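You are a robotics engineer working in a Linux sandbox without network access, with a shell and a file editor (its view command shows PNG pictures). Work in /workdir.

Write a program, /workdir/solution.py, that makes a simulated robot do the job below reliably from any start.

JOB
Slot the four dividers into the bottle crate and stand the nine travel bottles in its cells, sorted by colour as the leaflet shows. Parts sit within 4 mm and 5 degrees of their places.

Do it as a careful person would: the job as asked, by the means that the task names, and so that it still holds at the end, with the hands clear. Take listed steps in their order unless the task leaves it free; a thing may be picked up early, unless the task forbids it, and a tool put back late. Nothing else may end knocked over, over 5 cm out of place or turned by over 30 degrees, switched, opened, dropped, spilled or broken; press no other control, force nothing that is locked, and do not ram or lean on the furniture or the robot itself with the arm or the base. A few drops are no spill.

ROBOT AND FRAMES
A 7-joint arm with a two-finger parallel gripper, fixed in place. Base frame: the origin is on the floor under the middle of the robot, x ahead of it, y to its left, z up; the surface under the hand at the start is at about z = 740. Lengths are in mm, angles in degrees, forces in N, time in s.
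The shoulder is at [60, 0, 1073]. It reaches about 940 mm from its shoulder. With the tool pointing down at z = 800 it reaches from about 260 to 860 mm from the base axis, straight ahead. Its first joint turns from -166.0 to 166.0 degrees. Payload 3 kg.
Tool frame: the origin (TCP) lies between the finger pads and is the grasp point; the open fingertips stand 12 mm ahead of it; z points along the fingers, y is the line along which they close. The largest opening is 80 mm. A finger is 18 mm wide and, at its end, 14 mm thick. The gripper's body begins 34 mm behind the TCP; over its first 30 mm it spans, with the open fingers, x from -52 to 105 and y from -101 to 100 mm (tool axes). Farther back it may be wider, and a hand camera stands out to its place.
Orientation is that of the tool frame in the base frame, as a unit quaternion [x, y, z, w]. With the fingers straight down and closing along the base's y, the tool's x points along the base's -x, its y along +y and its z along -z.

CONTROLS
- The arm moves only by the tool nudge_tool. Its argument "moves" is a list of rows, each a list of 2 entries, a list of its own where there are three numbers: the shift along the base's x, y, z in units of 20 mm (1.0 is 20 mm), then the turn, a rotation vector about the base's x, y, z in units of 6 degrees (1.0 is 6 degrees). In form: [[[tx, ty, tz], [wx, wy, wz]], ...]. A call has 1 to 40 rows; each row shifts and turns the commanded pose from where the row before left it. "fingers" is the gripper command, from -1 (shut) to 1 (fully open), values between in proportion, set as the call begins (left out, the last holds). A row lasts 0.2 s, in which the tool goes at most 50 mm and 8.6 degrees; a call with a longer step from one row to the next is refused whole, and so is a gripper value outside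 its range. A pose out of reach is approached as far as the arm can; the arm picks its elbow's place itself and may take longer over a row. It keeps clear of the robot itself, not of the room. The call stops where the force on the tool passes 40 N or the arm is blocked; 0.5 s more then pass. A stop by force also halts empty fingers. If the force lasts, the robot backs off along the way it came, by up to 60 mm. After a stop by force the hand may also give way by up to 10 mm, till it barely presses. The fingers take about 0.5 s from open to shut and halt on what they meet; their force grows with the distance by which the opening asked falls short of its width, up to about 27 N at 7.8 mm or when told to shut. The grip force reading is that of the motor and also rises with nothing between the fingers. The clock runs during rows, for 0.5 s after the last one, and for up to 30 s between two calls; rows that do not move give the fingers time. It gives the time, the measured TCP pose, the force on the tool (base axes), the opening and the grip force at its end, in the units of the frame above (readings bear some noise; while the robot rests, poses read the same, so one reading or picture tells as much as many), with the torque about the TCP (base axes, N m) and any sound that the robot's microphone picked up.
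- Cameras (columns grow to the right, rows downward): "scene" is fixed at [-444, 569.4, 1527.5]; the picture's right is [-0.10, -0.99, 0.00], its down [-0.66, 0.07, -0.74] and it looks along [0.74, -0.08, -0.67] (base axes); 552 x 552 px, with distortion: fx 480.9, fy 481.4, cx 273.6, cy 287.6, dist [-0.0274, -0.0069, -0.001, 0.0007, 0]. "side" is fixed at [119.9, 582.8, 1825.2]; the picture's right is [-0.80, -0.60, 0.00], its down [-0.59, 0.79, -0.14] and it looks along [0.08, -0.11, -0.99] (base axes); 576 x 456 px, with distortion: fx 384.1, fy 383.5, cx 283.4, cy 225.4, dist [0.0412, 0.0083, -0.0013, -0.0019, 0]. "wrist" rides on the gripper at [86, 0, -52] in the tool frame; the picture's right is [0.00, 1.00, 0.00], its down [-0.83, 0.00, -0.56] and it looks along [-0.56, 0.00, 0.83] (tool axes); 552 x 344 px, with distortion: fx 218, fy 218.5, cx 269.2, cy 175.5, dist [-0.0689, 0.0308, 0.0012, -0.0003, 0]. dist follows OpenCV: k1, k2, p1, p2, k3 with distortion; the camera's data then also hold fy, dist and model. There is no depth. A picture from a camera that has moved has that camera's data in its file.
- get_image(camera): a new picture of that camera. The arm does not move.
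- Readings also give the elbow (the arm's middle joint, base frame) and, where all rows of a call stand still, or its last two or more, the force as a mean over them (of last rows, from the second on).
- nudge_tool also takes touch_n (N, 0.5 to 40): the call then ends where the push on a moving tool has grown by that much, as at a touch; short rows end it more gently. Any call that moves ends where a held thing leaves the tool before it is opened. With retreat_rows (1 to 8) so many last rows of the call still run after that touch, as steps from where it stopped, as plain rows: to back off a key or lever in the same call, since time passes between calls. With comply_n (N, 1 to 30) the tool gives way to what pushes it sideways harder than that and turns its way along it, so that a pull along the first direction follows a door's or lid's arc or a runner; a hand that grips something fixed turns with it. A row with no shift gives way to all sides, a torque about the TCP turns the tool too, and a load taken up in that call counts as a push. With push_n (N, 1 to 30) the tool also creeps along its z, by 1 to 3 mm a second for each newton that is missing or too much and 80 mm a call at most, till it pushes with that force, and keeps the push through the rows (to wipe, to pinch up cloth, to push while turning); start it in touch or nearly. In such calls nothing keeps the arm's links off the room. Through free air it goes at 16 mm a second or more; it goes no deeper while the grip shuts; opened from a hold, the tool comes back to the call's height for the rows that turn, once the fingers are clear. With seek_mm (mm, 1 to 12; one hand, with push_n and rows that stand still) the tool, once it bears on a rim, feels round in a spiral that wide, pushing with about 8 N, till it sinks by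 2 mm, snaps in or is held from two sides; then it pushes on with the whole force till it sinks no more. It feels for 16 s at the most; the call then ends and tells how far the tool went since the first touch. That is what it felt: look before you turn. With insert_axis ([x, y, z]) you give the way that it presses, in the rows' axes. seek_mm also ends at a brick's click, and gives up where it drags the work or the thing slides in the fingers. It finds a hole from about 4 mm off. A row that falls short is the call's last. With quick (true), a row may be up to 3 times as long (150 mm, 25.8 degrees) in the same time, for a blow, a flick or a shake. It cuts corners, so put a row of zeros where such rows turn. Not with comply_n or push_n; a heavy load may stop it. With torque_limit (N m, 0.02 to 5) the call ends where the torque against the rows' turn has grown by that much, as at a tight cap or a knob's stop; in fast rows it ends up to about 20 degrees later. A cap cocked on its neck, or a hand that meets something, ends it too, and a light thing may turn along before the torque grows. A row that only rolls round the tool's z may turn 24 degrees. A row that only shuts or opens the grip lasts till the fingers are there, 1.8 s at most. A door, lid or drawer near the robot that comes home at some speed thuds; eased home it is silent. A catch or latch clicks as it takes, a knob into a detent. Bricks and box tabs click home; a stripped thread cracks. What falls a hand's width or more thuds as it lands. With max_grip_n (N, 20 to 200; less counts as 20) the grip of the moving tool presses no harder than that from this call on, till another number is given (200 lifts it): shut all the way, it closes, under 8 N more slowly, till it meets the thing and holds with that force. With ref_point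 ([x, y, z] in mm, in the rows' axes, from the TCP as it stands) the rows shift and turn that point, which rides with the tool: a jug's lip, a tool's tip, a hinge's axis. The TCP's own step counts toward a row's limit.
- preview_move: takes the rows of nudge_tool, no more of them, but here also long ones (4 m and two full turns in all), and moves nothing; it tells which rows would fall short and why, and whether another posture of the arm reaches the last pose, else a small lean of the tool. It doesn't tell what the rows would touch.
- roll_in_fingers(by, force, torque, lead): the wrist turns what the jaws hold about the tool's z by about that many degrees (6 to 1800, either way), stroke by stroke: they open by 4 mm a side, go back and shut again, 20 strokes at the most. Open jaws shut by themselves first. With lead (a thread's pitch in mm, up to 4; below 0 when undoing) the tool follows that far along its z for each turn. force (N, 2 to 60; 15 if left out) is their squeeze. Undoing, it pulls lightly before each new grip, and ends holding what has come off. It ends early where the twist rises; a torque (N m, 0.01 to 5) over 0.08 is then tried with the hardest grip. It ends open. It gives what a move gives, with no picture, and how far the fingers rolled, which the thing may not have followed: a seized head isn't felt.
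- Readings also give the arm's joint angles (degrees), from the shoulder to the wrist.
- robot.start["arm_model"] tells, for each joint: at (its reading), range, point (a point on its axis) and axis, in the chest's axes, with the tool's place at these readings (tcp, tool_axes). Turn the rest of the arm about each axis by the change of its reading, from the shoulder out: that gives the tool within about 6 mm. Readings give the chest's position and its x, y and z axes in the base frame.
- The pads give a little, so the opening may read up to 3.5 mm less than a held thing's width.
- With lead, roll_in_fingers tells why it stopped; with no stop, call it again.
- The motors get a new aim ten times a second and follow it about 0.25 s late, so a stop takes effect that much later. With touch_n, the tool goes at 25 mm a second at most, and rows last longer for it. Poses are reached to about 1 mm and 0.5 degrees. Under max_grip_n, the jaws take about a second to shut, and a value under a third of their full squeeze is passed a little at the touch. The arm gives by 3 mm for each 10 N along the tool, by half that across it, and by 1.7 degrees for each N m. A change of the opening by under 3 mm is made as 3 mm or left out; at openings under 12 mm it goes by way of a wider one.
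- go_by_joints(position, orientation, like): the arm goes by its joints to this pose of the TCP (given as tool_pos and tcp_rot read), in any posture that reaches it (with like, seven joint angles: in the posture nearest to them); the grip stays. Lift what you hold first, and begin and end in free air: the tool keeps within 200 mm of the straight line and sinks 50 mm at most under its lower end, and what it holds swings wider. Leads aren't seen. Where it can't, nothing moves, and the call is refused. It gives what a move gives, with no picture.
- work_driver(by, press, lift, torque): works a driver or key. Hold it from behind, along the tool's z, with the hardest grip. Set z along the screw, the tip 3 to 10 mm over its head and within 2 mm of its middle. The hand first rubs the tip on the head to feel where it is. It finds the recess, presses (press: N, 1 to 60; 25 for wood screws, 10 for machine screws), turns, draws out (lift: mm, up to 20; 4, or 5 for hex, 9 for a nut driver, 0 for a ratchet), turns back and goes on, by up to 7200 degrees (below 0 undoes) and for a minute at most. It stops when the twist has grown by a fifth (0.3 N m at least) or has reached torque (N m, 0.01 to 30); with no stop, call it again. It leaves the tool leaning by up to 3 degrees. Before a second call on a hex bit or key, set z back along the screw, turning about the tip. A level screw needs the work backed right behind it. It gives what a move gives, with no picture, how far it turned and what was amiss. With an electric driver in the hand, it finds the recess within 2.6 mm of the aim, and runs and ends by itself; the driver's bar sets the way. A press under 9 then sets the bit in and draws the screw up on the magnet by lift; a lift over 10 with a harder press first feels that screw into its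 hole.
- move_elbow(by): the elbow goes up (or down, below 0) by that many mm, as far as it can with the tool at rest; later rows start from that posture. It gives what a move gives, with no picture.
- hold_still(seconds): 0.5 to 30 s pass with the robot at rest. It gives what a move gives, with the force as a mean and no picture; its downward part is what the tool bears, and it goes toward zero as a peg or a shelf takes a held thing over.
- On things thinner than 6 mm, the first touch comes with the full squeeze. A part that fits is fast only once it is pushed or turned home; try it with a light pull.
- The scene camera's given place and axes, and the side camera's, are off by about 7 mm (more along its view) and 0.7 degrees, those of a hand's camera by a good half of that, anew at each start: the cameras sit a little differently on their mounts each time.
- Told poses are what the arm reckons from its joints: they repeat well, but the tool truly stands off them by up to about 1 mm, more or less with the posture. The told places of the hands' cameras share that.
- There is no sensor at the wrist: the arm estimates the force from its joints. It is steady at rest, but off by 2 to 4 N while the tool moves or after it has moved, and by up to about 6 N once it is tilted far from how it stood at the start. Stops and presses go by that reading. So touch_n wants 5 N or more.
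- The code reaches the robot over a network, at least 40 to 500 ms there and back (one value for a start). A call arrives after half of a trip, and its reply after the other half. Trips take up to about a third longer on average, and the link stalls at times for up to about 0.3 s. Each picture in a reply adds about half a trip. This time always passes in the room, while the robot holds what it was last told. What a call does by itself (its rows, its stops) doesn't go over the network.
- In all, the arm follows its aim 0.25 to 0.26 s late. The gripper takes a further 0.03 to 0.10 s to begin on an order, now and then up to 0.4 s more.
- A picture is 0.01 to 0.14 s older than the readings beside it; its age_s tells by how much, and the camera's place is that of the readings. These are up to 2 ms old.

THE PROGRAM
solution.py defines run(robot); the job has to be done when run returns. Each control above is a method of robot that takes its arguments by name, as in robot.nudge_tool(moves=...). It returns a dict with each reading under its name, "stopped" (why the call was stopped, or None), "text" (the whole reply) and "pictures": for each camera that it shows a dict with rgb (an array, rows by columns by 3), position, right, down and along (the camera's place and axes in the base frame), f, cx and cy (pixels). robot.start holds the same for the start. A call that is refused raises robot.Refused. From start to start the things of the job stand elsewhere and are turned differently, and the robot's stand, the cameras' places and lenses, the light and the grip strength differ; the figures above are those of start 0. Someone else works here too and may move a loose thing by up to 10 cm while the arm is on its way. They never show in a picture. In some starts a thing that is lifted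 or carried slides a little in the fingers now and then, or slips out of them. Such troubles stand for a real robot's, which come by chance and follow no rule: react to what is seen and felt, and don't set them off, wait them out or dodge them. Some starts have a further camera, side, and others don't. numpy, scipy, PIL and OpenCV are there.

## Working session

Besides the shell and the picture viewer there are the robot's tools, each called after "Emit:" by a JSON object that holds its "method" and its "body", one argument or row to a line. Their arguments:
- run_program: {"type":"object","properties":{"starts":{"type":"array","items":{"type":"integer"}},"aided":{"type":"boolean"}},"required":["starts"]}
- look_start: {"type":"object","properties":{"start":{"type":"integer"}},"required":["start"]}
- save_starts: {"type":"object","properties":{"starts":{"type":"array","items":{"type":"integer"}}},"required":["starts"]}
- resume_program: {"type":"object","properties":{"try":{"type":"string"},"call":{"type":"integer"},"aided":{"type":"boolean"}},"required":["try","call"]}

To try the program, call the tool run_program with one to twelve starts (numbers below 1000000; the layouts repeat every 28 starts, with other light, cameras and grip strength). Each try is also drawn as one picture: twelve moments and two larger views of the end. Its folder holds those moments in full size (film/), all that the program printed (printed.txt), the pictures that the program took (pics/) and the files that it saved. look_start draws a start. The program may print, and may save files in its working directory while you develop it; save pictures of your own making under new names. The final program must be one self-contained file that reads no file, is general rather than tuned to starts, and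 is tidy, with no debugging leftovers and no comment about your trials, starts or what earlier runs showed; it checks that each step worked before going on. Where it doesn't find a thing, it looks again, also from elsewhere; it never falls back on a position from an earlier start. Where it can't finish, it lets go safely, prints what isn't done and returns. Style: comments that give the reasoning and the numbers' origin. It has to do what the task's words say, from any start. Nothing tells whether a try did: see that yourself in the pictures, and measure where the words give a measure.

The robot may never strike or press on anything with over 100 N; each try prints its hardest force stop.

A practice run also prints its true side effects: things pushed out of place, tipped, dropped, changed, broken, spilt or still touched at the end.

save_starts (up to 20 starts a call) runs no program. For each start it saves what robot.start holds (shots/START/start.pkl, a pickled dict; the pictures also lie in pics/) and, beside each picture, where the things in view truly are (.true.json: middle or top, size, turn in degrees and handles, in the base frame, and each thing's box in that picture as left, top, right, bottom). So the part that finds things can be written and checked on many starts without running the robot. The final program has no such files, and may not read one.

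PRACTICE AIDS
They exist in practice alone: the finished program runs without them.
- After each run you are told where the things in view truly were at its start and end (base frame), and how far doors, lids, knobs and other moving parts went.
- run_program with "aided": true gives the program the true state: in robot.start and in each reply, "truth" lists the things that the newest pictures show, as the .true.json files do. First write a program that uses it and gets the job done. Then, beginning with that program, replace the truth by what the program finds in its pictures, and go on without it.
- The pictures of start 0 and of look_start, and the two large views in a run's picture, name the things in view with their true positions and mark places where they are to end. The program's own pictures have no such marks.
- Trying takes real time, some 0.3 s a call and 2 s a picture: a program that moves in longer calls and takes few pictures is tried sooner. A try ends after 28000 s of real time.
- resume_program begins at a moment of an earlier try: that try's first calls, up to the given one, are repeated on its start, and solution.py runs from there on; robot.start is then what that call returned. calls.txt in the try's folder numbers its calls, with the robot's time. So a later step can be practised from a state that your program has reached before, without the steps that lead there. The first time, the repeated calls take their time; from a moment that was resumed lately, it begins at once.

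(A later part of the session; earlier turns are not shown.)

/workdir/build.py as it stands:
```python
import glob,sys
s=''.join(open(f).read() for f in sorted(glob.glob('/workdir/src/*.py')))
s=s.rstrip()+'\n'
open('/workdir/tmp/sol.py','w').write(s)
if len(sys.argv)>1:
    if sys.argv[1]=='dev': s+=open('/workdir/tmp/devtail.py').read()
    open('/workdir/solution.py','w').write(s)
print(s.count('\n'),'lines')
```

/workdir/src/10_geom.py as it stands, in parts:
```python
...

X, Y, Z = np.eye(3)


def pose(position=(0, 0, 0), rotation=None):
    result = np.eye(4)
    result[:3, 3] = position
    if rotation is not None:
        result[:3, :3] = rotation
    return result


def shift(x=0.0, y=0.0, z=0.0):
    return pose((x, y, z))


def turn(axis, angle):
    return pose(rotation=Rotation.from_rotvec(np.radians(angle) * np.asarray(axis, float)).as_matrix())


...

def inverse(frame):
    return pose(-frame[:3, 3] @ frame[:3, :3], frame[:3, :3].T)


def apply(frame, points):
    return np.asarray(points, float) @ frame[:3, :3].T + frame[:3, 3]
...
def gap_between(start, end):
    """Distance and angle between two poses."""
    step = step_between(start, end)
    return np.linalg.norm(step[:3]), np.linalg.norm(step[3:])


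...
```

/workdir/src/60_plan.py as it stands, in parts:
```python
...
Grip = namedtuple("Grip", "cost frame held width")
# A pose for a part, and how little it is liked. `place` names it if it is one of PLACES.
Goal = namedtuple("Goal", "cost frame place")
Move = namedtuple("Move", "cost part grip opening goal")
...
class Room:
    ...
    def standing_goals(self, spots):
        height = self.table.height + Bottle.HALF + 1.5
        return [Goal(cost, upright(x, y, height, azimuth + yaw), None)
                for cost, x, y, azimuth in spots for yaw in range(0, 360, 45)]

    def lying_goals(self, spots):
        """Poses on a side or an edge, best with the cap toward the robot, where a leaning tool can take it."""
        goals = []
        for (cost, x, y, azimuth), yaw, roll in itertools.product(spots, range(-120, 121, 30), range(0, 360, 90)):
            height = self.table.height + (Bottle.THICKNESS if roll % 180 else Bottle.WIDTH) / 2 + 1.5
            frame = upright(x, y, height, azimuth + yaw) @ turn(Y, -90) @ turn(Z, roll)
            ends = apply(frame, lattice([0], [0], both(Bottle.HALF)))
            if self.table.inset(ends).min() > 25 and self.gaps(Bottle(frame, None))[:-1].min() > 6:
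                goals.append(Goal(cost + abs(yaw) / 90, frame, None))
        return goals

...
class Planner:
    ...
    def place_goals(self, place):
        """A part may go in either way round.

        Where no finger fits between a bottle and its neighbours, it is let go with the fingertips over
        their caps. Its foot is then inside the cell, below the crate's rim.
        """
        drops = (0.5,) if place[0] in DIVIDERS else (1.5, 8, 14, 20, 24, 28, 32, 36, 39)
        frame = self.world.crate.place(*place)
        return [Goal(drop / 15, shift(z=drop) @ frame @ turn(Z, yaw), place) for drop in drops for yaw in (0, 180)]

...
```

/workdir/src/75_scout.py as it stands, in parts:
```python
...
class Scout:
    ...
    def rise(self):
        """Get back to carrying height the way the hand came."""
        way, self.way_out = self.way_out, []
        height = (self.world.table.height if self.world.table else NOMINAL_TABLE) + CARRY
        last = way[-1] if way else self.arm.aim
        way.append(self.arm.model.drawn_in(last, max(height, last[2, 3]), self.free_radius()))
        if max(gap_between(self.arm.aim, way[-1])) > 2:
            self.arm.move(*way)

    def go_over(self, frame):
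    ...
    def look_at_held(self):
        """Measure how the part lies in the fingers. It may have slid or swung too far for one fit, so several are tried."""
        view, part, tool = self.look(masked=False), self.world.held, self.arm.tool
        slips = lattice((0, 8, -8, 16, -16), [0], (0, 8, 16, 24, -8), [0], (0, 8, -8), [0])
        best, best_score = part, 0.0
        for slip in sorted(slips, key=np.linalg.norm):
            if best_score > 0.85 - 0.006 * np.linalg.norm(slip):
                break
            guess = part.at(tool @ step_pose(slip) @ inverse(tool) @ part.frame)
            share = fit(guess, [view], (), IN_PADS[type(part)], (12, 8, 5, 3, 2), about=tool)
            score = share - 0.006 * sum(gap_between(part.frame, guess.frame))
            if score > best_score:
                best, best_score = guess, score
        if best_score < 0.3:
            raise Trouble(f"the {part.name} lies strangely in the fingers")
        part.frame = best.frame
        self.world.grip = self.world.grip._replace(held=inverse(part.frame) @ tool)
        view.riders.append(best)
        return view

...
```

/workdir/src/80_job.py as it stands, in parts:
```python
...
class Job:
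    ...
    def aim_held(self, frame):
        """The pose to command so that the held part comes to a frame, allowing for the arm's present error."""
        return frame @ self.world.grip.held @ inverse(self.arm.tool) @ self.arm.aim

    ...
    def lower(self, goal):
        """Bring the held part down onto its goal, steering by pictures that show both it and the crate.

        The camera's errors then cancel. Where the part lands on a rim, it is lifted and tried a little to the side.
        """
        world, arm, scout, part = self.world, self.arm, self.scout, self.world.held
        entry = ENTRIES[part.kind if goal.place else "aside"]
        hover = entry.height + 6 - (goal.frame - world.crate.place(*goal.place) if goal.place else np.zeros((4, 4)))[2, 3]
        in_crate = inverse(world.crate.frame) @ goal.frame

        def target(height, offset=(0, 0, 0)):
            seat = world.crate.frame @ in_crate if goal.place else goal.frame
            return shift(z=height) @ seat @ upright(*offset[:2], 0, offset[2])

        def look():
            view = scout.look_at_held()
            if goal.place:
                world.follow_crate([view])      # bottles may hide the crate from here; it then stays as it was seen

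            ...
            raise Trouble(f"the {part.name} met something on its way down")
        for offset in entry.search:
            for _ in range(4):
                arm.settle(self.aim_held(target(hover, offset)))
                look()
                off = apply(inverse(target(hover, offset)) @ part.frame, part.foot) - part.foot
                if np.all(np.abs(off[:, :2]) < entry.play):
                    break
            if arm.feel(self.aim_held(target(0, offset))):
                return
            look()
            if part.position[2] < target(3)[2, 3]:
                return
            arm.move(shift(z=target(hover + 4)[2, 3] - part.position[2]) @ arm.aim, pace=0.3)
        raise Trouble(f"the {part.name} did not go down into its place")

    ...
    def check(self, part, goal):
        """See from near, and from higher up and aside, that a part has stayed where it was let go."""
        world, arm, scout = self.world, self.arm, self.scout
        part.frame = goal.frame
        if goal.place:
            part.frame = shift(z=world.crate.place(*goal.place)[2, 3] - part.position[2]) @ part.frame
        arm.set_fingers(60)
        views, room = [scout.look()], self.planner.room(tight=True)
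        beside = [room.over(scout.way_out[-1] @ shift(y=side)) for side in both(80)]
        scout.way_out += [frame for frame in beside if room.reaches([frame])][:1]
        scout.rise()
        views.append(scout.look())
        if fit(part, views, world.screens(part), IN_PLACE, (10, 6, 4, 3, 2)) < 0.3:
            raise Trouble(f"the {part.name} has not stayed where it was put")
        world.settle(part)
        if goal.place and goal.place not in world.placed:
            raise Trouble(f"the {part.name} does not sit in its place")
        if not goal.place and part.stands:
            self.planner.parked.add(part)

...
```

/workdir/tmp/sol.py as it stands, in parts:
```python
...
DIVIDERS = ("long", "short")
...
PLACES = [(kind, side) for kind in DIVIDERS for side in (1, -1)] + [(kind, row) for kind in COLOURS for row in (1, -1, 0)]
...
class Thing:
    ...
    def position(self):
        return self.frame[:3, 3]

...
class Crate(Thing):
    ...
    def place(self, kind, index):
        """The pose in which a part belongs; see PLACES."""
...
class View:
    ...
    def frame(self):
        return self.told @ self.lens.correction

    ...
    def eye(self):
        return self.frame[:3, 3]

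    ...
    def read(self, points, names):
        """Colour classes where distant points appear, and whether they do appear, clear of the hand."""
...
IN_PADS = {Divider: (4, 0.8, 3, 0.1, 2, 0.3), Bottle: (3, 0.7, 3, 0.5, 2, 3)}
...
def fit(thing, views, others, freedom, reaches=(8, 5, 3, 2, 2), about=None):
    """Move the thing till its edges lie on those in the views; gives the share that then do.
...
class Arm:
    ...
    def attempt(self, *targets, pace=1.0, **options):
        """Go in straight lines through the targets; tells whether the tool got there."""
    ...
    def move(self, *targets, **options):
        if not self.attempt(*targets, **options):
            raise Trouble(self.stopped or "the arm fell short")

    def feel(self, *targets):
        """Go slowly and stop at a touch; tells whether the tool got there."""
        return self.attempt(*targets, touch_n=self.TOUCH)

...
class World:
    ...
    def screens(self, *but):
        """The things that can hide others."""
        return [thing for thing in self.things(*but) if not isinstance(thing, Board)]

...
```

```bash
cd /workdir; sed -n '27,47p;53,74p' runs/011_start12/trace.txt | cut -c1-200; sed -n '128,137p' runs/011_start12/calls.txt | cut -c1-260; echo; sed -n '108,141p' runs/011_start1/trace.txt | cut -c1-200
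```

```text
  78  165 c108 MOVE ('short', 1) short [379. 511. 817.] tilt 0 grip [  0.   0. -22.] w 3.0 open 21 lean 0/0 -> ('short', 1) [424. 188. 819.] tilt 0
  79  168 c111    fit v38 0.83 d [ 0.1  0.7  0.  -4.2 -0.   0.3] short@[381.2 511.1 782.3] tilt4.2 err[-2.  -0.9 -0.7] yaw0.1 ttilt3
  81  177 c113    fit v39 0.84 d [ 0.5 -0.2 -0.  -2.8 -0.   0.2] short@[380.5 511.5 782.3] tilt2.8 err[-1.5 -0.3 -0.8] yaw0.4 ttilt3
  83  182 c115    grip 2.4 [-0.5  1.5  0.9]
  87  188 c119    held v40 0.88/1 d [-0.4 -1.5 -0.1 -0.  -0.2 -0.1] short@[ 424.5  186.4 1046.5] tilt0.1 err[-0.5 -1.6 -0.5] yaw0.2 ttilt0
  87  188 c119    fit v40 0.96 d [ 0.6  0.5 -0.  -0.  -0.  -0.1] crate@[424.9 217.8 766.2] tilt0.0 err[ 2.2 -0.1 -0.8] yaw0.0 ttilt0
  93  198 c123    held v41 0.99/1 d [ 0.5  0.3 -0.8  0.  -0.7  0. ] short@[424.3 187.5 860. ] tilt0.6 err[-0.7 -1.5  0. ] yaw0.3 ttilt0
  93  198 c123    fit v41 0.98 d [-0.7 -0.7 -0.  -0.  -0.   0.2] crate@[424.2 218.5 766.2] tilt0.0 err[ 1.5 -0.8 -0.8] yaw0.2 ttilt0
  94  199 c125    held v42 0.99/1 d [ 0.1 -0.  -0.7  0.  -0.2 -0. ] short@[424.4 188.5 860.4] tilt0.3 err[-1.6 -1.5  1.4] yaw0.1 ttilt1
  94  199 c125    fit v42 0.97 d [-0.1  0.2  0.   0.   0.  -0. ] crate@[424.5 218.6 766.2] tilt0.0 err[ 1.4 -0.5 -0.8] yaw0.2 ttilt0
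  96  200 c127    held v43 1.00/1 d [ 0.4  0.1 -0.1 -0.  -0.2  0.1] short@[424.7 188.4 859.3] tilt0.4 err[-1.3 -1.6  1.3] yaw0.2 ttilt1
  96  200 c127    fit v43 0.96 d [ 0.1 -0.2 -0.  -0.   0.  -0. ] crate@[424.2 218.6 766.2] tilt0.0 err[ 1.4 -0.8 -0.8] yaw0.2 ttilt0
  97  201 c129    held v44 0.98/1 d [ 0.4  0.  -0.2  0.   0.  -0. ] short@[423.8 187.7 859.4] tilt0.0 err[-1.2 -1.3  1.4] yaw0.2 ttilt1
  97  201 c129    fit v44 0.94 d [-0.   0.   0.  -0.   0.   0.1] crate@[424.2 218.6 766.2] tilt0.0 err[ 1.4 -0.8 -0.8] yaw0.2 ttilt0
 100  205 c130    ! nudge_tool stopped in row 2: TOUCH [] [424.7, 189.2, 797.6] [-0.9, -0.6, 2.5] [0.03, -0.14, -0.13] 2.4
 100  205 c131    held v45 0.89/54 d [14.9 -0.1 -5.   0.  -8.7  0.1] short@[410.6 188.  791.9] tilt8.7 err[-14.2  -2.    9.2] yaw0.1 ttilt1
 101  205 c131    fit v45 0.86 d [-0.2  0.  -0.   0.   0.   0. ] crate@[424.3 218.8 766.2] tilt0.0 err[ 1.2 -0.7 -0.8] yaw0.2 ttilt0
 103  209 c133 PRINT Looking again: the arm fell short.
 103  209 c133 survey from v46
 105  211 c134 PRINT Looking again: the arm fell short.
 105  211 c134 survey from v46
 242  400 c297 MOVE ('short', 1) short [326. 465. 818.] tilt 5 grip [  0.   0. -22.] w 3.0 open 21 lean 5/0 -> ('short', 1) [425. 187. 819.] tilt 0
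 246  421 c300    fit v118 0.98 d [-0.5 -0.1  0.   0.5  0.   0.2] short@[322.5 463.9 783. ] tilt5.9 err[-3.1  0.8 -0.1] yaw0.3 ttilt4
 248  430 c302    fit v119 0.97 d [ 0.9  0.2 -0.  -1.   0.   0.2] short@[322.8 464.8 782.9] tilt4.9 err[-2.2  0.4 -0.1] yaw0.5 ttilt4
 249  435 c304    grip 2.4 [-1.9  1.9  1.9]
 253  441 c308    held v120 0.85/1 d [-0.6 -1.2 -0.6 -0.   0.5 -0.3] short@[ 425.7  186.2 1046.6] tilt0.6 err[-0.3 -1.8 -0.4] yaw-0.1 ttilt0
 253  441 c308    fit v120 0.97 d [ 0.1 -0.1 -0.  -0.  -0.   0.2] crate@[424.7 217.8 766.2] tilt0.1 err[ 2.2 -0.3 -0.8] yaw0.1 ttilt0
 258  450 c312    held v121 0.98/1 d [ 0.6  0.2 -0.8 -0.  -1.   0.1] short@[424.4 188.  860.2] tilt0.9 err[-0.6 -1.   0.2] yaw0.0 ttilt0
 258  450 c312    fit v121 0.96 d [-0.7 -0.3  0.  -0.   0.   0.1] crate@[424.4 218.6 766.2] tilt0.2 err[ 1.4 -0.6 -0.8] yaw0.2 ttilt0
 259  452 c314    held v122 1.00/1 d [ 0.2  0.  -0.6  0.  -0.4  0. ] short@[424.4 187.4 859. ] tilt0.6 err[-0.6 -1.6  1. ] yaw0.1 ttilt1
 259  452 c314    fit v122 0.97 d [-0.2  0.2  0.   0.   0.  -0. ] crate@[424.5 218.7 766.2] tilt0.3 err[ 1.3 -0.5 -0.8] yaw0.2 ttilt0
 260  453 c316    held v123 1.00/1 d [ 0.3  0.  -0.1  0.  -0.2 -0. ] short@[424.1 188.7 859.6] tilt0.2 err[-0.9 -1.3  0.6] yaw0.1 ttilt1
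 260  453 c316    fit v123 0.96 d [ 0.1 -0.1  0.  -0.   0.   0. ] crate@[424.5 218.6 766.2] tilt0.5 err[ 1.4 -0.5 -0.8] yaw0.2 ttilt0
 261  454 c318    held v124 0.99/1 d [ 0.  -0.3 -0.2 -0.  -0.2  0. ] short@[424.9 188.1 860.1] tilt0.3 err[-1.1 -1.9  1.1] yaw0.2 ttilt1
 261  454 c318    fit v124 0.95 d [0.1 0.  0.  0.  0.  0. ] crate@[424.5 218.5 766.2] tilt0.9 err[ 1.5 -0.5 -0.8] yaw0.2 ttilt0
 263  458 c319    ! nudge_tool stopped in row 2: TOUCH [] [424.8, 189.0, 796.9] [-1.3, 0.3, 1.3] [0.06, -0.24, 0.01] 2.4
 264  458 c320    held v125 0.86/61 d [-0.8  0.3  0.6 -0.  -0.1 -0. ] short@[425.2 188.  785.5] tilt0.5 err[-0.8 -2.   0.5] yaw0.2 ttilt1
 264  458 c320    fit v125 0.77 d [ 1.1 -0.4 -0.   0.   0.   0. ] crate@[424.1 217.4 766.2] tilt1.6 err[ 2.6 -0.9 -0.8] yaw0.3 ttilt0
 267  466 c326    fit v127 0.99 d [ 1.1  0.5 -0.6 -0.1 -0.2  0. ] short@[426.  187.8 782.6] tilt0.3 err[ 0.  -1.2 -1.4] yaw0.2 ttilt0
 267  466 c326 NOMOVE ('short', -1)
 267  466 c326 PRINT Looking again: no way was found to fetch a short part.
 267  466 c326 survey from v128
 348  587 c435 surveyed to v182 {'short': 2} [-49. -27.  -5.  17.  39.  61.] table 739.2 boards 2 True []
128 201.5 s nudge_tool
129 201.6 s get_image
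130 205.5 s nudge_tool
131 205.6 s get_image
132 207.9 s nudge_tool
133 209.8 s nudge_tool
134 211.8 s nudge_tool
135 212.6 s nudge_tool
136 214.2 s go_by_joints
137 214.3 s get_image

 268  606 c272 MOVE ('teal', 1) teal [490. 107. 814.] tilt 0 grip [ 0.  0. 44.] w 30.0 open 48 lean 0/2 -> ('teal', 1) [385. 413. 817.] tilt 2
 270  613 c276    fit v86 0.58 d [ 0.9 -0.9 -0.   0.   0.  -0.3] teal@[489.1 108.5 814.1] tilt0.0 err[ 1.  -0.3  0.1] yaw1.1 ttilt0
 272  621 c278    fit v87 0.75 d [ 0.5  0.6 -0.4  0.1 -0.1 -2. ] teal@[488.5 108.  813.7] tilt0.1 err[ 1.5  0.4 -0.3] yaw-0.9 ttilt0
 273  627 c280    grip 28.1 [-1.2  1.1  0.6]
 278  638 c284    held v88 0.90/1 d [ 0.9 -0.6  0.8  0.6  0.3 -1.6] teal@[ 383.4  413.4 1014.1] tilt0.4 err[-0.  -0.8 -0.9] yaw0.4 ttilt0
 278  638 c284    fit v88 1.00 d [-0.3  0.6  0.  -0.  -0.  -0. ] crate@[356.9 385.9 766.5] tilt5.1 err[-0.7  0.6 -0.5] yaw-0.2 ttilt0
 282  647 c288    held v89 0.84/1 d [ 0.1 -0.4 -0.1 -0.1 -0.6 -0.1] teal@[384.5 412.5 890. ] tilt0.6 err[ 0.8 -1.4 -1. ] yaw0.5 ttilt1
 282  647 c288    fit v89 0.74 d [-0.6 -0.5  0.  -0.  -0.  -0.4] crate@[356.2 386.  766.3] tilt8.8 err[-1.3  0.1 -0.7] yaw-0.7 ttilt0
 286  661 c295    fit v91 0.93 d [-0.9  0.7  0.7 -0.1  0.5 -0.9] teal@[385.1 415.2 815. ] tilt8.8 err[-0.8 -0.6 -0. ] yaw-0.2 ttilt0
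 286  661 c295 PRINT Looking again: the teal bottle does not sit in its place.
 286  661 c295 survey from v92
 307  705 c326 surveyed to v107 {} [ 8. 30. 52. 74. 96.] table 739.6 boards 2 True [('orange', 91), ('teal', 15)]
 377  705 c326 MOVE ('pink', 1) pink [312. 425. 815.] tilt 0 grip [ 0.  0. 44.] w 52.0 open 70 lean 0/0 -> None [460. 540. 808.] tilt 0
 384  744 c330    fit v107 0.92 d [ 0.3 -0.3  0.  -0.  -0.1 -1.2] pink@[312.1 425.9 815.1] tilt0.1 err[-0.2 -0.   0.1] yaw-0.1 ttilt0
 385  752 c332    fit v108 0.79 d [ 0.   0.3 -0.2 -0.  -0.1 -0.1] pink@[311.9 425.7 815. ] tilt0.1 err[-0.1  0.3 -0. ] yaw-0.2 ttilt0
 387  758 c334    grip 48.6 [-1.4  0.4 -1.1]
 388  760 c335    shortcut None
 390  765 c338    held v109 0.95/1 d [-0.4  0.1 -0.2  0.   0.2 -0.1] pink@[ 460.1  540.  1014.6] tilt0.2 err[ 0.1 -0.1 -0.4] yaw-0.3 ttilt0
 395  776 c342    held v110 0.95/1 d [ 0.5  0.4  0.8 -0.1 -0.   0. ] pink@[459.9 539.6 833. ] tilt0.5 err[-0.4 -0.2 -1. ] yaw-0.8 ttilt1
 398  786 c349    fit v112 0.91 d [ 0.1  0.8 -2.4 -0.2 -0.1  0.2] pink@[459.4 540.6 805.3] tilt0.3 err[-0.7  0.2 -0.7] yaw-0.3 ttilt0
 471  786 c349 MOVE ('pink', 1) pink [343. 458. 815.] tilt 0 grip [ 0.  0. 44.] w 30.0 open 48 lean 0/15 -> ('pink', 1) [343. 453. 821.] tilt 15
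 477  822 c352    fit v113 0.95 d [ 0.4  0.   0.   0.   0.1 -0.3] pink@[343.  458.2 815.1] tilt0.1 err[ 0.2 -0.2  0.1] yaw0.1 ttilt0
 479  829 c354    fit v114 0.86 d [-0.  -0.  -0.3 -0.   0.1 -0. ] pink@[343.  458.3 814.8] tilt0.1 err[ 0.2 -0.2 -0.2] yaw0.1 ttilt0
 480  835 c356    grip 28.1 [-1.3  1.3 -0.6]
 484  845 c360    held v115 0.91/1 d [ 0.1 -0.7  0.4  0.2  0.4 -1.4] pink@[ 342.7  452.2 1014.7] tilt0.4 err[ 0.4 -0.8 -1.3] yaw1.6 ttilt0
 484  845 c360    fit v115 0.00 d [ 0.  0.  0.  0. -0. -0.] crate@[358.  383.  765.7] tilt15.1 err[ 2.1 -0.7 -1.3] yaw0.1 ttilt0
 484  845 c360 PRINT Looking again: the crate is no longer where it was.
 484  845 c360 survey from v116
 511  887 c390 surveyed to v131 {} [ 8. 30. 52. 74. 96.] table 739.6 boards 2 True [('orange', 90)]
 515  899 c393    held v131 0.92/1 d [-0.4 -0.  -0.2  0.1  0.   0.6] pink@[ 342.9  456.4 1015.3] tilt0.3 err[-0.3 -1.2 -0.7] yaw0.4 ttilt1
 515  899 c393    fit v131 1.00 d [-0.6 -0.6  0.  -0.  -0.  -0.2] crate@[356.7 385.6 766.6] tilt0.0 err[-0.7  0.2 -0.4] yaw-0.2 ttilt0
 518  907 c396    held v132 0.91/1 d [ 2.   0.1 -1.  -0.6 -0.5  0.4] pink@[341.4 458.  892. ] tilt0.8 err[-0.5 -0.5  0. ] yaw0.2 ttilt1
 518  907 c396    fit v132 0.99 d [-0.2  0.  -0.   0.  -0.   0.1] crate@[356.5 385.7 766.6] tilt0.0 err[-0.9  0.2 -0.4] yaw-0.1 ttilt0
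 522  920 c403    fit v134 0.92 d [-0.4 -0.4 -0.5  0.1  0.4 -0.5] pink@[341.5 457.1 814.6] tilt0.4 err[-0.4 -0.3 -0.4] yaw0.3 ttilt0
```

```bash
cd /workdir; python3 - <<'E'
import re
def sub(p,a,b,n=1):
    s=open(p).read(); assert a in s,(p,a); open(p,'w').write(s.replace(a,b))
sub('src/10_geom.py','''def inverse(frame):
    return pose(-frame[:3, 3] @ frame[:3, :3], frame[:3, :3].T)


''','')
sub('src/10_geom.py','X, Y, Z = np.eye(3)\n','X, Y, Z = np.eye(3)\ninverse = np.linalg.inv\n')
sub('src/75_scout.py','share = fit(guess, [view], (), IN_PADS','share = fit(guess, [view], self.world.screens(), IN_PADS')
sub('src/75_scout.py','''        if max(gap_between(self.arm.aim, way[-1])) > 2:
            self.arm.move(*way)
''','''        if max(gap_between(self.arm.aim, way[-1])) > 2 and not self.arm.attempt(*way):
            self.arm.move(way[-1])
''')
p='src/60_plan.py'
sub(p,'''# A pose for a part, and how little it is liked. `place` names it if it is one of PLACES.
Goal = namedtuple("Goal", "cost frame place")''','''# The pose in which a part is let go, `drop` mm over where it comes to rest; `place` if that is one of PLACES.
Goal = namedtuple("Goal", "cost frame drop place", defaults=(1.5, None))''')
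sub(p,'azimuth + yaw), None)\n','azimuth + yaw))\n')
sub(p,'abs(yaw) / 90, frame, None))','abs(yaw) / 90, frame))')
sub(p,'''        drops = (0.5,) if place[0] in DIVIDERS else (1.5, 8, 14, 20, 24, 28, 32, 36, 39)
''','''        drops = (0.5, 14, 24, 36) if place[0] in DIVIDERS else (1.5, 8, 14, 20, 24, 28, 32, 36, 39)
''')
sub(p,'Goal(drop / 15, shift(z=drop) @ frame @ turn(Z, yaw), place)','Goal(drop / (3 if place[0] in DIVIDERS else 15), shift(z=drop) @ frame @ turn(Z, yaw), drop, place)')
p='src/80_job.py'
sub(p,'''        hover = entry.height + 6 - (goal.frame - world.crate.place(*goal.place) if goal.place else np.zeros((4, 4)))[2, 3]
''','''        hover = entry.height + 6 - goal.drop
''')
sub(p,'''            if arm.feel(self.aim_held(target(0, offset))):
                return
            look()
''','''            seat = self.aim_held(target(0, offset))
            if arm.feel(seat) or gap_between(arm.tool, seat)[0] < 3:
                return
            look()      # it may have slid down in the fingers, and be home already
''')
sub(p,'''        part.frame = goal.frame
        if goal.place:
            part.frame = shift(z=world.crate.place(*goal.place)[2, 3] - part.position[2]) @ part.frame
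''','''        part.frame = shift(z=-goal.drop) @ goal.frame
''')
E
python3 build.py dev; cd tmp;  time python3 psim.py 010_start0
```

```text
1969 lines
010_start0 l1[c0.2 w3/21 z-22 l0/0] l-1[c4.0 w3/21 z-22 l9/9] s1[c0.2 w3/21 z-22 l0/0] s-1[c0.2 w3/21 z-22 l0/0] p1[c0.1 w30/48 z44 l0/0] p-1[c0.1 w30/48 z44 l0/0] p0[c2.4 w52/61 z54 l0/0] t1[c0.1 w30/48 z44 l0/0] t-1[c1.1 w30/39 z44 l0/0] t0[c2.9 w52/70 z44 l0/0 d39] o1[c0.1 w30/48 z44 l0/0] o-1[c0.1 w30/48 z44 l0/0] o_[c-2.0 w30/48 z0 l1/0 sc] o*[c1.4 w30/48 z48 l44/45 high] o0[c2.6 w30/48 z44 l0/0 d39 3s]
real	0m12.817s
user	0m12.508s
sys	0m0.146s
```

Emit:
{"method": "run_program", "body": {
  "starts": [12,3,6,25],
  "aided": true
}}

```text
start 12: the program ran to its end; ended at 663 s after 375 calls; force stops 0; side effects: none; picture: runs/012_start12/film.png
truly, at the start (base frame, mm): long divider middle [506.0, 527.0, 783.0], turned -84.0 degrees; short divider middle [381.0, 513.0, 783.0], turned -84.0 degrees; long divider middle [449.0, 481.0, 783.0], turned -84.0 degrees; short divider middle [323.0, 467.0, 783.0], turned -84.0 degrees; pink travel bottle middle [362.0, -84.0, 814.0], turned -89.0 degrees; pink travel bottle middle [296.0, 42.0, 814.0], turned 140.0 degrees; pink travel bottle middle [581.0, -146.0, 806.0], turned 112.0 degrees; teal travel bottle middle [522.0, 47.0, 814.0], turned 161.0 degrees; teal travel bottle middle [454.0, -136.0, 814.0], turned -124.0 degrees; teal travel bottle middle [309.0, -76.0, 814.0], turned -92.0 degrees; orange travel bottle middle [309.0, -164.0, 814.0], turned -92.0 degrees; orange travel bottle middle [515.0, -33.0, 814.0], turned 119.0 degrees; orange travel bottle middle [389.0, 40.0, 814.0], turned -75.0 degrees; bottle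 crate middle [425.0, 220.0, 767.0], turned -90.0 degrees; parts board middle [401.0, -77.0, 744.0], turned -90.0 degrees; leaflet middle [789.0, 287.0, 873.0], turned -80.0 degrees
truly, at the end (base frame, mm): long divider middle [445.0, 220.0, 784.0], turned -90.0 degrees; short divider middle [425.0, 190.0, 784.0], turned -180.0 degrees; long divider middle [406.0, 220.0, 784.0], turned -90.0 degrees; short divider middle [425.0, 251.0, 784.0], turned -180.0 degrees; pink travel bottle middle [383.0, 281.0, 815.0], turned 90.0 degrees; pink travel bottle middle [425.0, 280.0, 815.0], turned 90.0 degrees; pink travel bottle middle [466.0, 281.0, 815.0], turned 90.0 degrees; teal travel bottle middle [465.0, 221.0, 815.0], turned 90.0 degrees; teal travel bottle middle [386.0, 220.0, 815.0], turned -91.0 degrees; teal travel bottle middle [427.0, 224.0, 815.0], turned 90.0 degrees; orange travel bottle middle [423.0, 159.0, 815.0], turned 90.0 degrees; orange travel bottle middle [465.0, 159.0, 815.0], turned 90.0 degrees; orange travel bottle middle [384.0, 159.0, 815.0], turned -90.0 degrees; bottle crate middle [425.0, 220.0, 767.0], turned -90.0 degrees; parts board middle [410.0, 497.0, 751.0], turned -84.0 degrees; leaflet middle [789.0, 287.0, 873.0], turned -80.0 degrees

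start 3: the program ran to its end; ended at 2844 s after 1250 calls; force stops 0; side effects: none; picture: runs/012_start3/film.png
truly, at the start (base frame, mm): long divider middle [193.0, 841.0, 783.0], turned -69.0 degrees; short divider middle [75.0, 796.0, 783.0], turned -69.0 degrees; long divider middle [150.0, 781.0, 783.0], turned -69.0 degrees; short divider middle [32.0, 736.0, 783.0], turned -69.0 degrees; pink travel bottle middle [506.0, 383.0, 814.0], turned -148.0 degrees; pink travel bottle middle [279.0, 411.0, 755.0], turned 69.0 degrees; pink travel bottle middle [616.0, 489.0, 806.0], turned -40.0 degrees; teal travel bottle middle [506.0, 468.0, 814.0], turned 89.0 degrees; teal travel bottle middle [609.0, 325.0, 814.0], turned -90.0 degrees; teal travel bottle middle [468.0, 314.0, 814.0], turned 114.0 degrees; orange travel bottle middle [510.0, 246.0, 814.0], turned 61.0 degrees; orange travel bottle middle [588.0, 412.0, 814.0], turned -56.0 degrees; orange travel bottle middle [376.0, 450.0, 797.0], turned -135.0 degrees
truly, at the end (base frame, mm): long divider middle [308.0, 548.0, 784.0], turned -45.0 degrees; short divider middle [343.0, 541.0, 784.0], turned -135.0 degrees; long divider middle [336.0, 577.0, 784.0], turned -45.0 degrees; short divider middle [300.0, 585.0, 784.0], turned -135.0 degrees; pink travel bottle middle [518.0, 620.0, 806.0], turned -127.0 degrees; pink travel bottle middle [140.0, 559.0, 755.0], turned 52.0 degrees; pink travel bottle middle [616.0, 489.0, 806.0], turned -40.0 degrees; teal travel bottle middle [518.0, 456.0, 814.0], turned 90.0 degrees; teal travel bottle middle [625.0, 316.0, 814.0], turned -88.0 degrees; teal travel bottle middle [484.0, 301.0, 814.0], turned 116.0 degrees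; orange travel bottle middle [528.0, 234.0, 814.0], turned 63.0 degrees; orange travel bottle middle [601.0, 402.0, 814.0], turned -54.0 degrees; orange travel bottle middle [374.0, 387.0, 760.0], turned -95.0 degrees; bottle crate middle [322.0, 562.0, 767.0], turned -45.0 degrees; parts board middle [110.0, 788.0, 751.0], turned -69.0 degrees

start 6: the program ran to its end; ended at 2728 s after 1217 calls; force stops 0; side effects: none; picture: runs/012_start6/film.png
truly, at the start (base frame, mm): long divider middle [807.0, 59.0, 783.0], turned -118.0 degrees; short divider middle [695.0, 118.0, 783.0], turned -118.0 degrees; long divider middle [733.0, 53.0, 783.0], turned -118.0 degrees; short divider middle [621.0, 112.0, 783.0], turned -118.0 degrees; pink travel bottle middle [273.0, -322.0, 814.0], turned 146.0 degrees; pink travel bottle middle [282.0, -230.0, 814.0], turned 79.0 degrees; pink travel bottle middle [290.0, -477.0, 814.0], turned -111.0 degrees; teal travel bottle middle [467.0, -388.0, 790.0], turned -133.0 degrees; teal travel bottle middle [254.0, -423.0, 814.0], turned -141.0 degrees; teal travel bottle middle [197.0, -275.0, 814.0], turned -135.0 degrees; orange travel bottle middle [165.0, -341.0, 814.0], turned -36.0 degrees; orange travel bottle middle [393.0, -457.0, 796.0], turned -140.0 degrees; orange travel bottle middle [324.0, -273.0, 814.0], turned -142.0 degrees; bottle crate middle [456.0, -145.0, 767.0], turned -135.0 degrees; parts board middle [713.0, 86.0, 751.0], turned -118.0 degrees
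truly, at the end (base frame, mm): long divider middle [807.0, 59.0, 783.0], turned -118.0 degrees; short divider middle [695.0, 118.0, 783.0], turned -118.0 degrees; long divider middle [733.0, 53.0, 783.0], turned -118.0 degrees; short divider middle [621.0, 112.0, 783.0], turned -118.0 degrees; pink travel bottle middle [273.0, -322.0, 814.0], turned 146.0 degrees; pink travel bottle middle [282.0, -230.0, 814.0], turned 79.0 degrees; pink travel bottle middle [290.0, -477.0, 814.0], turned -111.0 degrees; teal travel bottle middle [467.0, -388.0, 790.0], turned -133.0 degrees; teal travel bottle middle [254.0, -423.0, 814.0], turned -141.0 degrees; teal travel bottle middle [197.0, -275.0, 814.0], turned -135.0 degrees; orange travel bottle middle [165.0, -341.0, 814.0], turned -36.0 degrees; orange travel bottle middle [393.0, -457.0, 796.0], turned -140.0 degrees; orange travel bottle middle [324.0, -273.0, 814.0], turned -142.0 degrees; leaflet middle [619.0, -421.0, 873.0], turned -144.0 degrees; bottle crate middle [456.0, -145.0, 767.0], turned -135.0 degrees

start 25: the program ran to its end; ended at 2242 s after 1086 calls; force stops 0; side effects: none; picture: runs/012_start25/film.png
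truly, at the start (base frame, mm): long divider middle [159.0, 849.0, 783.0], turned -22.0 degrees; short divider middle [111.0, 732.0, 783.0], turned -22.0 degrees; long divider middle [172.0, 776.0, 783.0], turned -22.0 degrees; short divider middle [125.0, 659.0, 783.0], turned -22.0 degrees; pink travel bottle middle [530.0, 294.0, 814.0], turned -40.0 degrees; pink travel bottle middle [383.0, 287.0, 814.0], turned -178.0 degrees; pink travel bottle middle [734.0, 395.0, 765.0], turned 46.0 degrees; teal travel bottle middle [595.0, 504.0, 758.0], turned -45.0 degrees; teal travel bottle middle [593.0, 206.0, 814.0], turned 4.0 degrees; teal travel bottle middle [464.0, 267.0, 814.0], turned -130.0 degrees; orange travel bottle middle [515.0, 164.0, 814.0], turned 43.0 degrees; orange travel bottle middle [626.0, 368.0, 814.0], turned 67.0 degrees; orange travel bottle middle [504.0, 369.0, 814.0], turned -64.0 degrees; parts board middle [530.0, 293.0, 744.0], turned -46.0 degrees
truly, at the end (base frame, mm): long divider middle [307.0, 478.0, 784.0], turned -45.0 degrees; short divider middle [300.0, 514.0, 784.0], turned -135.0 degrees; long divider middle [336.0, 506.0, 784.0], turned 135.0 degrees; short divider middle [343.0, 470.0, 784.0], turned -135.0 degrees; pink travel bottle middle [306.0, 564.0, 815.0], turned -45.0 degrees; pink travel bottle middle [416.0, 376.0, 759.0], turned 135.0 degrees; pink travel bottle middle [249.0, 506.0, 815.0], turned 136.0 degrees; teal travel bottle middle [320.0, 493.0, 815.0], turned 135.0 degrees; teal travel bottle middle [350.0, 521.0, 815.0], turned -45.0 degrees; teal travel bottle middle [291.0, 466.0, 815.0], turned 135.0 degrees; orange travel bottle middle [392.0, 479.0, 815.0], turned -45.0 degrees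; orange travel bottle middle [338.0, 418.0, 815.0], turned -45.0 degrees; orange travel bottle middle [367.0, 452.0, 815.0], turned 135.0 degrees; bottle crate middle [322.0, 491.0, 767.0], turned -45.0 degrees; leaflet middle [636.0, 691.0, 873.0], turned -44.0 degrees; parts board middle [530.0, 293.0, 744.0], turned -46.0 degrees
```

```bash
cd /workdir; for s in 3 6 25; do echo == $s; grep "MOVE\|PRINT\|surveyed\|END\|!\|Trace" runs/012_start$s/trace.txt | sed 's/\[ *[-0-9. ]*\] table/ table/; s/Looking again://' | cut -c1-175 | head -42; done
```

```text
== 3
 118   95 c47 PRINT  it found no way there; nothing moved.
 146  137 c60 surveyed to v23 {}  table 739.9 boards 1 True [('orange', 44), ('pink', 91), ('orange', 45), ('orange', 41)]
 148  137 c60 MOVE ('long', 1) orange [345. 434. 824.] tilt 41 grip [ 0.  0. 44.] w 52.0 open 70 lean 41/14 -> None [180. 520. 808.] tilt 0
 154  165 c63 PRINT  a orange bottle is no longer where it was.
 208  216 c88 surveyed to v36 {}  table 739.9 boards 1 True [('pink', 91), ('orange', 50), ('teal', 27), ('orange', 44)]
 228  216 c88 MOVE ('long', 1) teal [448. 450. 862.] tilt 27 grip [ 0.  0. 44.] w 30.0 open 48 lean 27/0 -> None [520. 620. 808.] tilt 0
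 236  254 c91 PRINT  a teal bottle is no longer where it was.
 252  273 c104 surveyed to v43 {}  table 739.9 boards 1 True [('pink', 91), ('orange', 49), ('teal', 26), ('orange', 44), ('orange', 45)]
 260  273 c104 MOVE ('long', 1) teal [449. 450. 861.] tilt 26 grip [ 0.  0. 44.] w 30.0 open 48 lean 26/0 -> None [520. 620. 808.] tilt 0
 269  308 c113 PRINT  the fingers missed the teal bottle.
 279  327 c127 surveyed to v51 {}  table 739.9 boards 1 True [('pink', 91), ('orange', 49), ('teal', 22), ('orange', 44), ('orange', 47)]
 289  327 c127 MOVE ('long', 1) teal [444. 443. 861.] tilt 22 grip [ 0.  0. 44.] w 30.0 open 48 lean 10/14 -> None [520. 620. 808.] tilt 0
 294  344 c131 PRINT  a teal bottle is no longer where it was.
 306  363 c144 surveyed to v58 {}  table 739.9 boards 1 True [('pink', 91), ('orange', 49), ('teal', 20), ('orange', 44), ('orange', 48)]
 317  363 c144 MOVE ('long', 1) teal [442. 442. 861.] tilt 19 grip [ 0.  0. 44.] w 30.0 open 48 lean 11/14 -> None [520. 620. 808.] tilt 0
 322  381 c148 PRINT  a orange bottle is no longer where it was.
 331  398 c161 surveyed to v65 {}  table 739.9 boards 1 True [('pink', 91), ('orange', 51), ('teal', 19), ('orange', 44), ('orange', 48)]
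 340  398 c161 MOVE ('long', 1) teal [443. 442. 859.] tilt 18 grip [ 0.  0. 44.] w 52.0 open 70 lean 18/0 -> None [520. 620. 808.] tilt 0
 347  419 c167 PRINT  the teal bottle is no longer where it was.
 357  437 c181 surveyed to v73 {}  table 739.9 boards 1 True [('pink', 91), ('orange', 51), ('teal', 17), ('orange', 44), ('orange', 49)]
 365  437 c181 MOVE ('long', 1) teal [439. 440. 860.] tilt 16 grip [ 0.  0. 44.] w 52.0 open 70 lean 16/0 -> None [520. 620. 808.] tilt 0
 369  454 c185 PRINT  a orange bottle is no longer where it was.
 380  473 c198 surveyed to v80 {}  table 739.9 boards 1 True [('pink', 91), ('orange', 50), ('teal', 16), ('orange', 44), ('orange', 52)]
 393  473 c198 MOVE ('long', 1) teal [436. 439. 860.] tilt 15 grip [ 0.  0. 44.] w 52.0 open 70 lean 14/14 -> None [520. 620. 808.] tilt 0
 402  507 c207 PRINT  the fingers missed the teal bottle.
 413  525 c221 surveyed to v88 {}  table 739.9 boards 1 True [('pink', 91), ('orange', 50), ('teal', 15), ('orange', 43), ('orange', 48)]
 427  525 c221 MOVE ('long', 1) teal [435. 438. 860.] tilt 14 grip [ 0.  0. 44.] w 52.0 open 70 lean 14/14 -> None [520. 620. 808.] tilt 0
 432  548 c225 PRINT  a orange bottle is no longer where it was.
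 457  568 c238 surveyed to v95 {}  table 739.9 boards 1 True [('pink', 91), ('orange', 49), ('teal', 14), ('orange', 43), ('orange', 45)]
 464  568 c238 MOVE ('long', 1) teal [435. 439. 860.] tilt 14 grip [-0.  0. 50.] w 30.0 open 48 lean 14/0 -> None [520. 620. 808.] tilt 0
 471  595 c242 PRINT  a orange bottle is no longer where it was.
 483  616 c255 surveyed to v102 {}  table 739.9 boards 1 True [('pink', 91), ('orange', 51), ('teal', 15), ('orange', 44), ('orange', 46)]
 495  616 c255 MOVE ('long', 1) teal [435. 438. 860.] tilt 14 grip [ 0. -0. 50.] w 30.0 open 48 lean 14/0 -> None [520. 620. 808.] tilt 0
 499  633 c259 PRINT  a orange bottle is no longer where it was.
 509  650 c272 surveyed to v109 {}  table 739.9 boards 1 True [('pink', 91), ('orange', 50), ('teal', 16), ('orange', 44), ('orange', 46)]
 517  650 c272 MOVE ('long', 1) teal [435. 438. 861.] tilt 15 grip [ 0.  0. 44.] w 30.0 open 48 lean 29/14 -> None [520. 620. 808.] tilt 0
 525  681 c281 PRINT  the fingers missed the teal bottle.
 535  703 c295 surveyed to v117 {}  table 739.9 boards 1 True [('pink', 91), ('orange', 50), ('teal', 16), ('orange', 44), ('orange', 47)]
 541  703 c295 MOVE ('long', 1) teal [441. 441. 865.] tilt 15 grip [ 0.  0. 44.] w 30.0 open 48 lean 29/14 -> None [520. 620. 808.] tilt 0
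 545  718 c299 PRINT  the teal bottle is no longer where it was.
 554  736 c312 surveyed to v124 {}  table 739.9 boards 1 True [('pink', 91), ('orange', 49), ('teal', 14), ('orange', 44), ('orange', 48)]
 560  736 c312 MOVE ('long', 1) teal [435. 438. 869.] tilt 14 grip [-0. -0. 50.] w 52.0 open 70 lean 14/0 -> None [520. 620. 808.] tilt 0
== 6
 141   80 c46 surveyed to v17 {}  table 739.5 boards 2 True [('teal', 57), ('teal', 83), ('teal', 67), ('orange', 26), ('pink', 41), ('orange', 53)]
 151   80 c46 MOVE ('long', 1) orange [ 410. -408.  838.] tilt 26 grip [ 0.  0. 44.] w 52.0 open 70 lean 11/15 -> None [ 540. -260.  808.] tilt 0
 158  114 c49 PRINT  a teal bottle is no longer where it was.
 230  156 c74 surveyed to v30 {}  table 739.5 boards 2 True [('teal', 56), ('teal', 79), ('teal', 66), ('orange', 26), ('pink', 41), ('orange', 89)]
 240  156 c74 MOVE ('long', 1) orange [ 410. -408.  838.] tilt 26 grip [ 0.  0. 44.] w 52.0 open 70 lean 26/0 -> None [ 540. -260.  808.] tilt 0
 247  191 c77 PRINT  a teal bottle is no longer where it was.
 284  203 c90 surveyed to v37 {}  table 739.5 boards 2 True [('teal', 78), ('teal', 66), ('pink', 42), ('teal', 64), ('orange', 91), ('orange', 25)]
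 313  203 c90 MOVE ('long', 1) orange [ 420. -434.  847.] tilt 91 grip [-5. -1.  2.] w 30.0 open 50 lean 16/14 -> None [ 580. -220.  767.] tilt 89
 321  239 c94 PRINT  a teal bottle is no longer where it was.
 330  253 c107 surveyed to v44 {}  table 739.5 boards 2 True [('teal', 70), ('teal', 63), ('pink', 44), ('teal', 65), ('orange', 91), ('orange', 26)]
 350  253 c107 MOVE ('long', 1) orange [ 418. -435.  848.] tilt 91 grip [0. 0. 0.] w 30.0 open 41 lean 4/0 -> None [ 580. -220.  767.] tilt 89
 359  286 c113 PRINT  a orange bottle is no longer where it was.
 367  300 c127 surveyed to v52 {}  table 739.5 boards 2 True [('teal', 66), ('teal', 67), ('pink', 44), ('teal', 66), ('orange', 91), ('orange', 27)]
 382  300 c127 MOVE ('long', 1) teal [ 466. -325.  861.] tilt 65 grip [-2.  1. 49.] w 30.0 open 50 lean 36/30 -> None [ 540. -260.  808.] tilt 0
 387  321 c130 PRINT  a teal bottle is no longer where it was.
 396  334 c143 surveyed to v59 {}  table 739.5 boards 2 True [('teal', 57), ('teal', 67), ('pink', 44), ('teal', 66), ('orange', 92), ('orange', 26)]
 414  334 c143 MOVE ('long', 1) teal [ 466. -325.  861.] tilt 65 grip [ 0.  0. 44.] w 30.0 open 50 lean 36/30 -> None [ 520. -280.  808.] tilt 0
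 419  355 c146 PRINT  a orange bottle is no longer where it was.
 428  370 c159 surveyed to v66 {}  table 739.5 boards 2 True [('teal', 55), ('teal', 68), ('pink', 44), ('teal', 67), ('orange', 90), ('orange', 27)]
 454  370 c159 MOVE ('long', 1) teal [ 465. -323.  862.] tilt 67 grip [-4.  0. 48.] w 30.0 open 48 lean 22/45 -> None [ 560. -240.  808.] tilt 0
 464  409 c167 PRINT  the fingers missed the teal bottle.
 473  425 c181 surveyed to v74 {}  table 739.5 boards 2 True [('teal', 54), ('teal', 68), ('pink', 44), ('teal', 64), ('orange', 91), ('orange', 27)]
 495  425 c181 MOVE ('long', 1) teal [ 466. -325.  861.] tilt 64 grip [ 0.  0. 44.] w 30.0 open 39 lean 34/30 -> None [ 520. -280.  808.] tilt 0
 504  459 c189 PRINT  the fingers missed the teal bottle.
 515  475 c203 surveyed to v82 {}  table 739.5 boards 2 True [('teal', 53), ('teal', 69), ('pink', 43), ('teal', 67), ('orange', 90), ('orange', 26)]
 528  475 c203 MOVE ('long', 1) pink [ 289. -269.  868.] tilt 43 grip [-4.  0. 48.] w 30.0 open 48 lean 5/45 -> None [ 540. -260.  808.] tilt 0
 537  507 c212 PRINT  the fingers missed the pink bottle.
 553  520 c226 surveyed to v90 {}  table 739.5 boards 2 True [('teal', 62), ('teal', 68), ('orange', 91), ('orange', 27), ('pink', 47), ('teal', 24)]
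 568  520 c226 MOVE ('long', 1) teal [ 482. -319.  879.] tilt 24 grip [ 0.  0. 44.] w 30.0 open 48 lean 24/0 -> None [ 540. -260.  808.] tilt 0
 578  560 c234 PRINT  the fingers missed the teal bottle.
 587  575 c248 surveyed to v98 {}  table 739.5 boards 2 True [('teal', 58), ('teal', 66), ('orange', 89), ('orange', 26), ('pink', 46), ('teal', 25)]
 602  575 c248 MOVE ('long', 1) teal [ 479. -319.  881.] tilt 24 grip [ 0.  0. 44.] w 30.0 open 48 lean 10/15 -> None [ 540. -260.  808.] tilt 0
 606  593 c251 PRINT  a teal bottle is no longer where it was.
 627  605 c264 surveyed to v105 {}  table 739.5 boards 2 True [('teal', 56), ('teal', 65), ('orange', 27), ('pink', 45), ('teal', 25), ('orange', 45)]
 641  605 c264 MOVE ('long', 1) teal [ 480. -317.  884.] tilt 25 grip [ 0.  0. 44.] w 52.0 open 70 lean 25/0 -> None [ 540. -260.  808.] tilt 0
 651  648 c272 PRINT  the fingers missed the teal bottle.
 791  735 c310 surveyed to v125 {'orange': 1}  table 739.5 boards 2 True [('teal', 57), ('pink', 40), ('orange', 48), ('teal', 46), ('teal', 71)]
 799  735 c310 MOVE ('long', 1) pink [ 288. -259.  875.] tilt 40 grip [-4.  0. 48.] w 30.0 open 48 lean 4/45 -> None [ 540. -260.  808.] tilt 0
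 810  781 c319 PRINT  the fingers missed the pink bottle.
 831  795 c333 surveyed to v133 {}  table 739.5 boards 2 True [('teal', 56), ('pink', 41), ('orange', 46), ('teal', 42), ('teal', 72), ('orange', 64)]
 848  795 c333 MOVE ('long', 1) pink [ 288. -259.  876.] tilt 41 grip [-3. -1. 48.] w 30.0 open 50 lean 8/45 -> None [ 540. -260.  808.] tilt 0
 858  841 c341 PRINT  the fingers missed the pink bottle.
== 25
 102   97 c69 surveyed to v29 {}  table 740.1 boards 2 True [('pink', 91), ('teal', 88)]
 106   97 c69 MOVE ('long', 1) teal [596. 505. 759.] tilt 88 grip [ 0.  0. 22.] w 52.0 open 70 lean 5/0 -> None [620.  80. 757.] tilt 89
 133  166 c91 MOVE ('long', 1) long [174. 779. 818.] tilt 0 grip [-15.   0. -22.] w 3.0 open 21 lean 0/0 -> ('long', 1) [336. 507. 820.] tilt 0
 171  225 c120 MOVE ('long', -1) long [160. 849. 818.] tilt 0 grip [-60.   0. -22.] w 3.0 open 21 lean 15/9 -> ('long', -1) [308. 479. 820.] tilt 0
 202  282 c148 MOVE ('short', 1) short [124. 660. 818.] tilt 0 grip [  0.   0. -22.] w 3.0 open 21 lean 0/0 -> ('short', 1) [344. 471. 820.] tilt 0
 232  332 c174 MOVE ('short', -1) short [111. 733. 818.] tilt 0 grip [  0.   0. -22.] w 3.0 open 21 lean 0/0 -> ('short', -1) [301. 515. 820.] tilt 0
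 259  380 c198 MOVE ('pink', 1) pink [383. 289. 815.] tilt 0 grip [ 0.  0. 44.] w 30.0 open 48 lean 0/0 -> ('pink', 1) [307. 565. 817.] tilt 0
 267  400 c208    ! go_by_joints the held thing left the tool [] [384.9, 304.4, 1063.7] [1.6, -1.0, -0.1] [0.02, 0.31, -0.47] 0.0
 267  400 c208 PRINT  the part slipped out of the fingers.
 298  425 c233 surveyed to v82 {}  table 740.1 boards 2 True [('pink', 91), ('teal', 92), ('pink', 90), ('orange', 91)]
 315  425 c233 MOVE ('pink', 1) orange [627. 368. 815.] tilt 0 grip [ 0.  0. 44.] w 30.0 open 48 lean 0/0 -> None [740. 200. 808.] tilt 0
 348  485 c253 MOVE ('pink', 1) orange [586. 402. 762.] tilt 91 grip [  0.   0. -28.] w 52.0 open 70 lean 1/0 -> None [120. 560. 757.] tilt 89
 377  547 c269    ! nudge_tool stopped in row 1: TOUCH [] [139.6, 558.0, 754.8] [0.4, -1.3, 1.5] [-0.05, -0.01, -0.38] 50.7
 386  554 c275 MOVE ('pink', 1) orange [121. 561. 757.] tilt 92 grip [  0.   0. -28.] w 52.0 open 70 lean 3/0 -> None [120. 560. 757.] tilt 89
 403  588 c289    ! nudge_tool stopped in row 1: TOUCH [] [148.8, 556.6, 759.4] [0.6, 0.1, 0.8] [-0.19, -0.22, -0.31] 50.7
 411  595 c295 MOVE ('pink', 1) orange [121. 561. 754.] tilt 90 grip [ 0.  4. 48.] w 52.0 open 70 lean 45/45 -> None [120. 560. 808.] tilt 0
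 456  648 c315 MOVE ('pink', 1) pink [531. 294. 815.] tilt 0 grip [ 0.  0. 44.] w 30.0 open 48 lean 0/0 -> ('pink', 1) [308. 564. 817.] tilt 0
 499  701 c337 MOVE ('pink', -1) pink [734. 394. 765.] tilt 90 grip [0. 0. 0.] w 30.0 open 48 lean 1/0 -> None [720. 380. 768.] tilt 89
 537  758 c357 MOVE ('pink', -1) pink [722. 380. 767.] tilt 91 grip [-4.  0. 48.] w 30.0 open 39 lean 46/45 -> None [780. 360. 808.] tilt 0
 568  813 c378 MOVE ('pink', -1) pink [780. 361. 807.] tilt 0 grip [ 0.  0. 44.] w 30.0 open 48 lean 15/14 -> ('pink', -1) [250. 508. 817.] tilt 0
 610  865 c400 NOMOVE ('pink', 0)
 610  865 c400 PRINT  no way was found to fetch a pink part.
 628  907 c425 surveyed to v142 {}  table 740.1 boards 2 True [('teal', 92), ('pink', 91)]
 650  907 c425 NOMOVE ('pink', 0)
 650  907 c425 PRINT  no way was found to fetch a pink part.
 671  955 c450 surveyed to v154 {}  table 740.1 boards 2 True [('teal', 91), ('pink', 91)]
 681  955 c450 MOVE ('teal', 1) teal [593. 207. 815.] tilt 0 grip [ 0.  0. 44.] w 30.0 open 48 lean 0/0 -> ('teal', 1) [351. 521. 817.] tilt 0
 716 1010 c473 MOVE ('teal', -1) teal [464. 268. 815.] tilt 0 grip [ 0.  0. 44.] w 30.0 open 48 lean 0/0 -> ('teal', -1) [294. 465. 817.] tilt 0
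 750 1062 c495 MOVE ('teal', 0) teal [621.  76. 754.] tilt 91 grip [0. 5. 1.] w 52.0 open 70 lean 1/0 -> None [620.  80. 757.] tilt 89
 779 1110 c516 MOVE ('teal', 0) teal [621.  80. 754.] tilt 90 grip [ 0.  4. 48.] w 52.0 open 70 lean 45/45 -> None [620.  80. 808.] tilt 0
 803 1164 c531    ! nudge_tool stopped in row 1: TOUCH [] [624.3, 75.5, 852.9] [2.2, -0.2, 2.4] [-0.48, -0.12, -0.31] 48.7
 806 1167 c533 PRINT  the teal bottle did not go down into its place.
 827 1193 c558 surveyed to v189 {}  table 740.1 boards 2 True [('pink', 91)]
 838 1212 c564    ! nudge_tool stopped in row 1: TOUCH [] [346.4, 696.8, 858.5] [0.7, 0.4, 1.0] [-0.66, -0.16, -0.37] 48.4
 839 1213 c566 PRINT  the teal bottle did not go down into its place.
 860 1240 c591 surveyed to v204 {}  table 740.1 boards 2 True [('pink', 91)]
 869 1256 c595 PRINT  the arm fell short.
 891 1283 c621 surveyed to v217 {}  table 740.1 boards 2 True [('pink', 91)]
 901 1301 c625 PRINT  the arm fell short.
 925 1328 c651 surveyed to v230 {}  table 740.1 boards 2 True [('pink', 91)]
 934 1345 c655 PRINT  the arm fell short.
 955 1372 c681 surveyed to v243 {}  table 740.1 boards 2 True [('pink', 91)]
```

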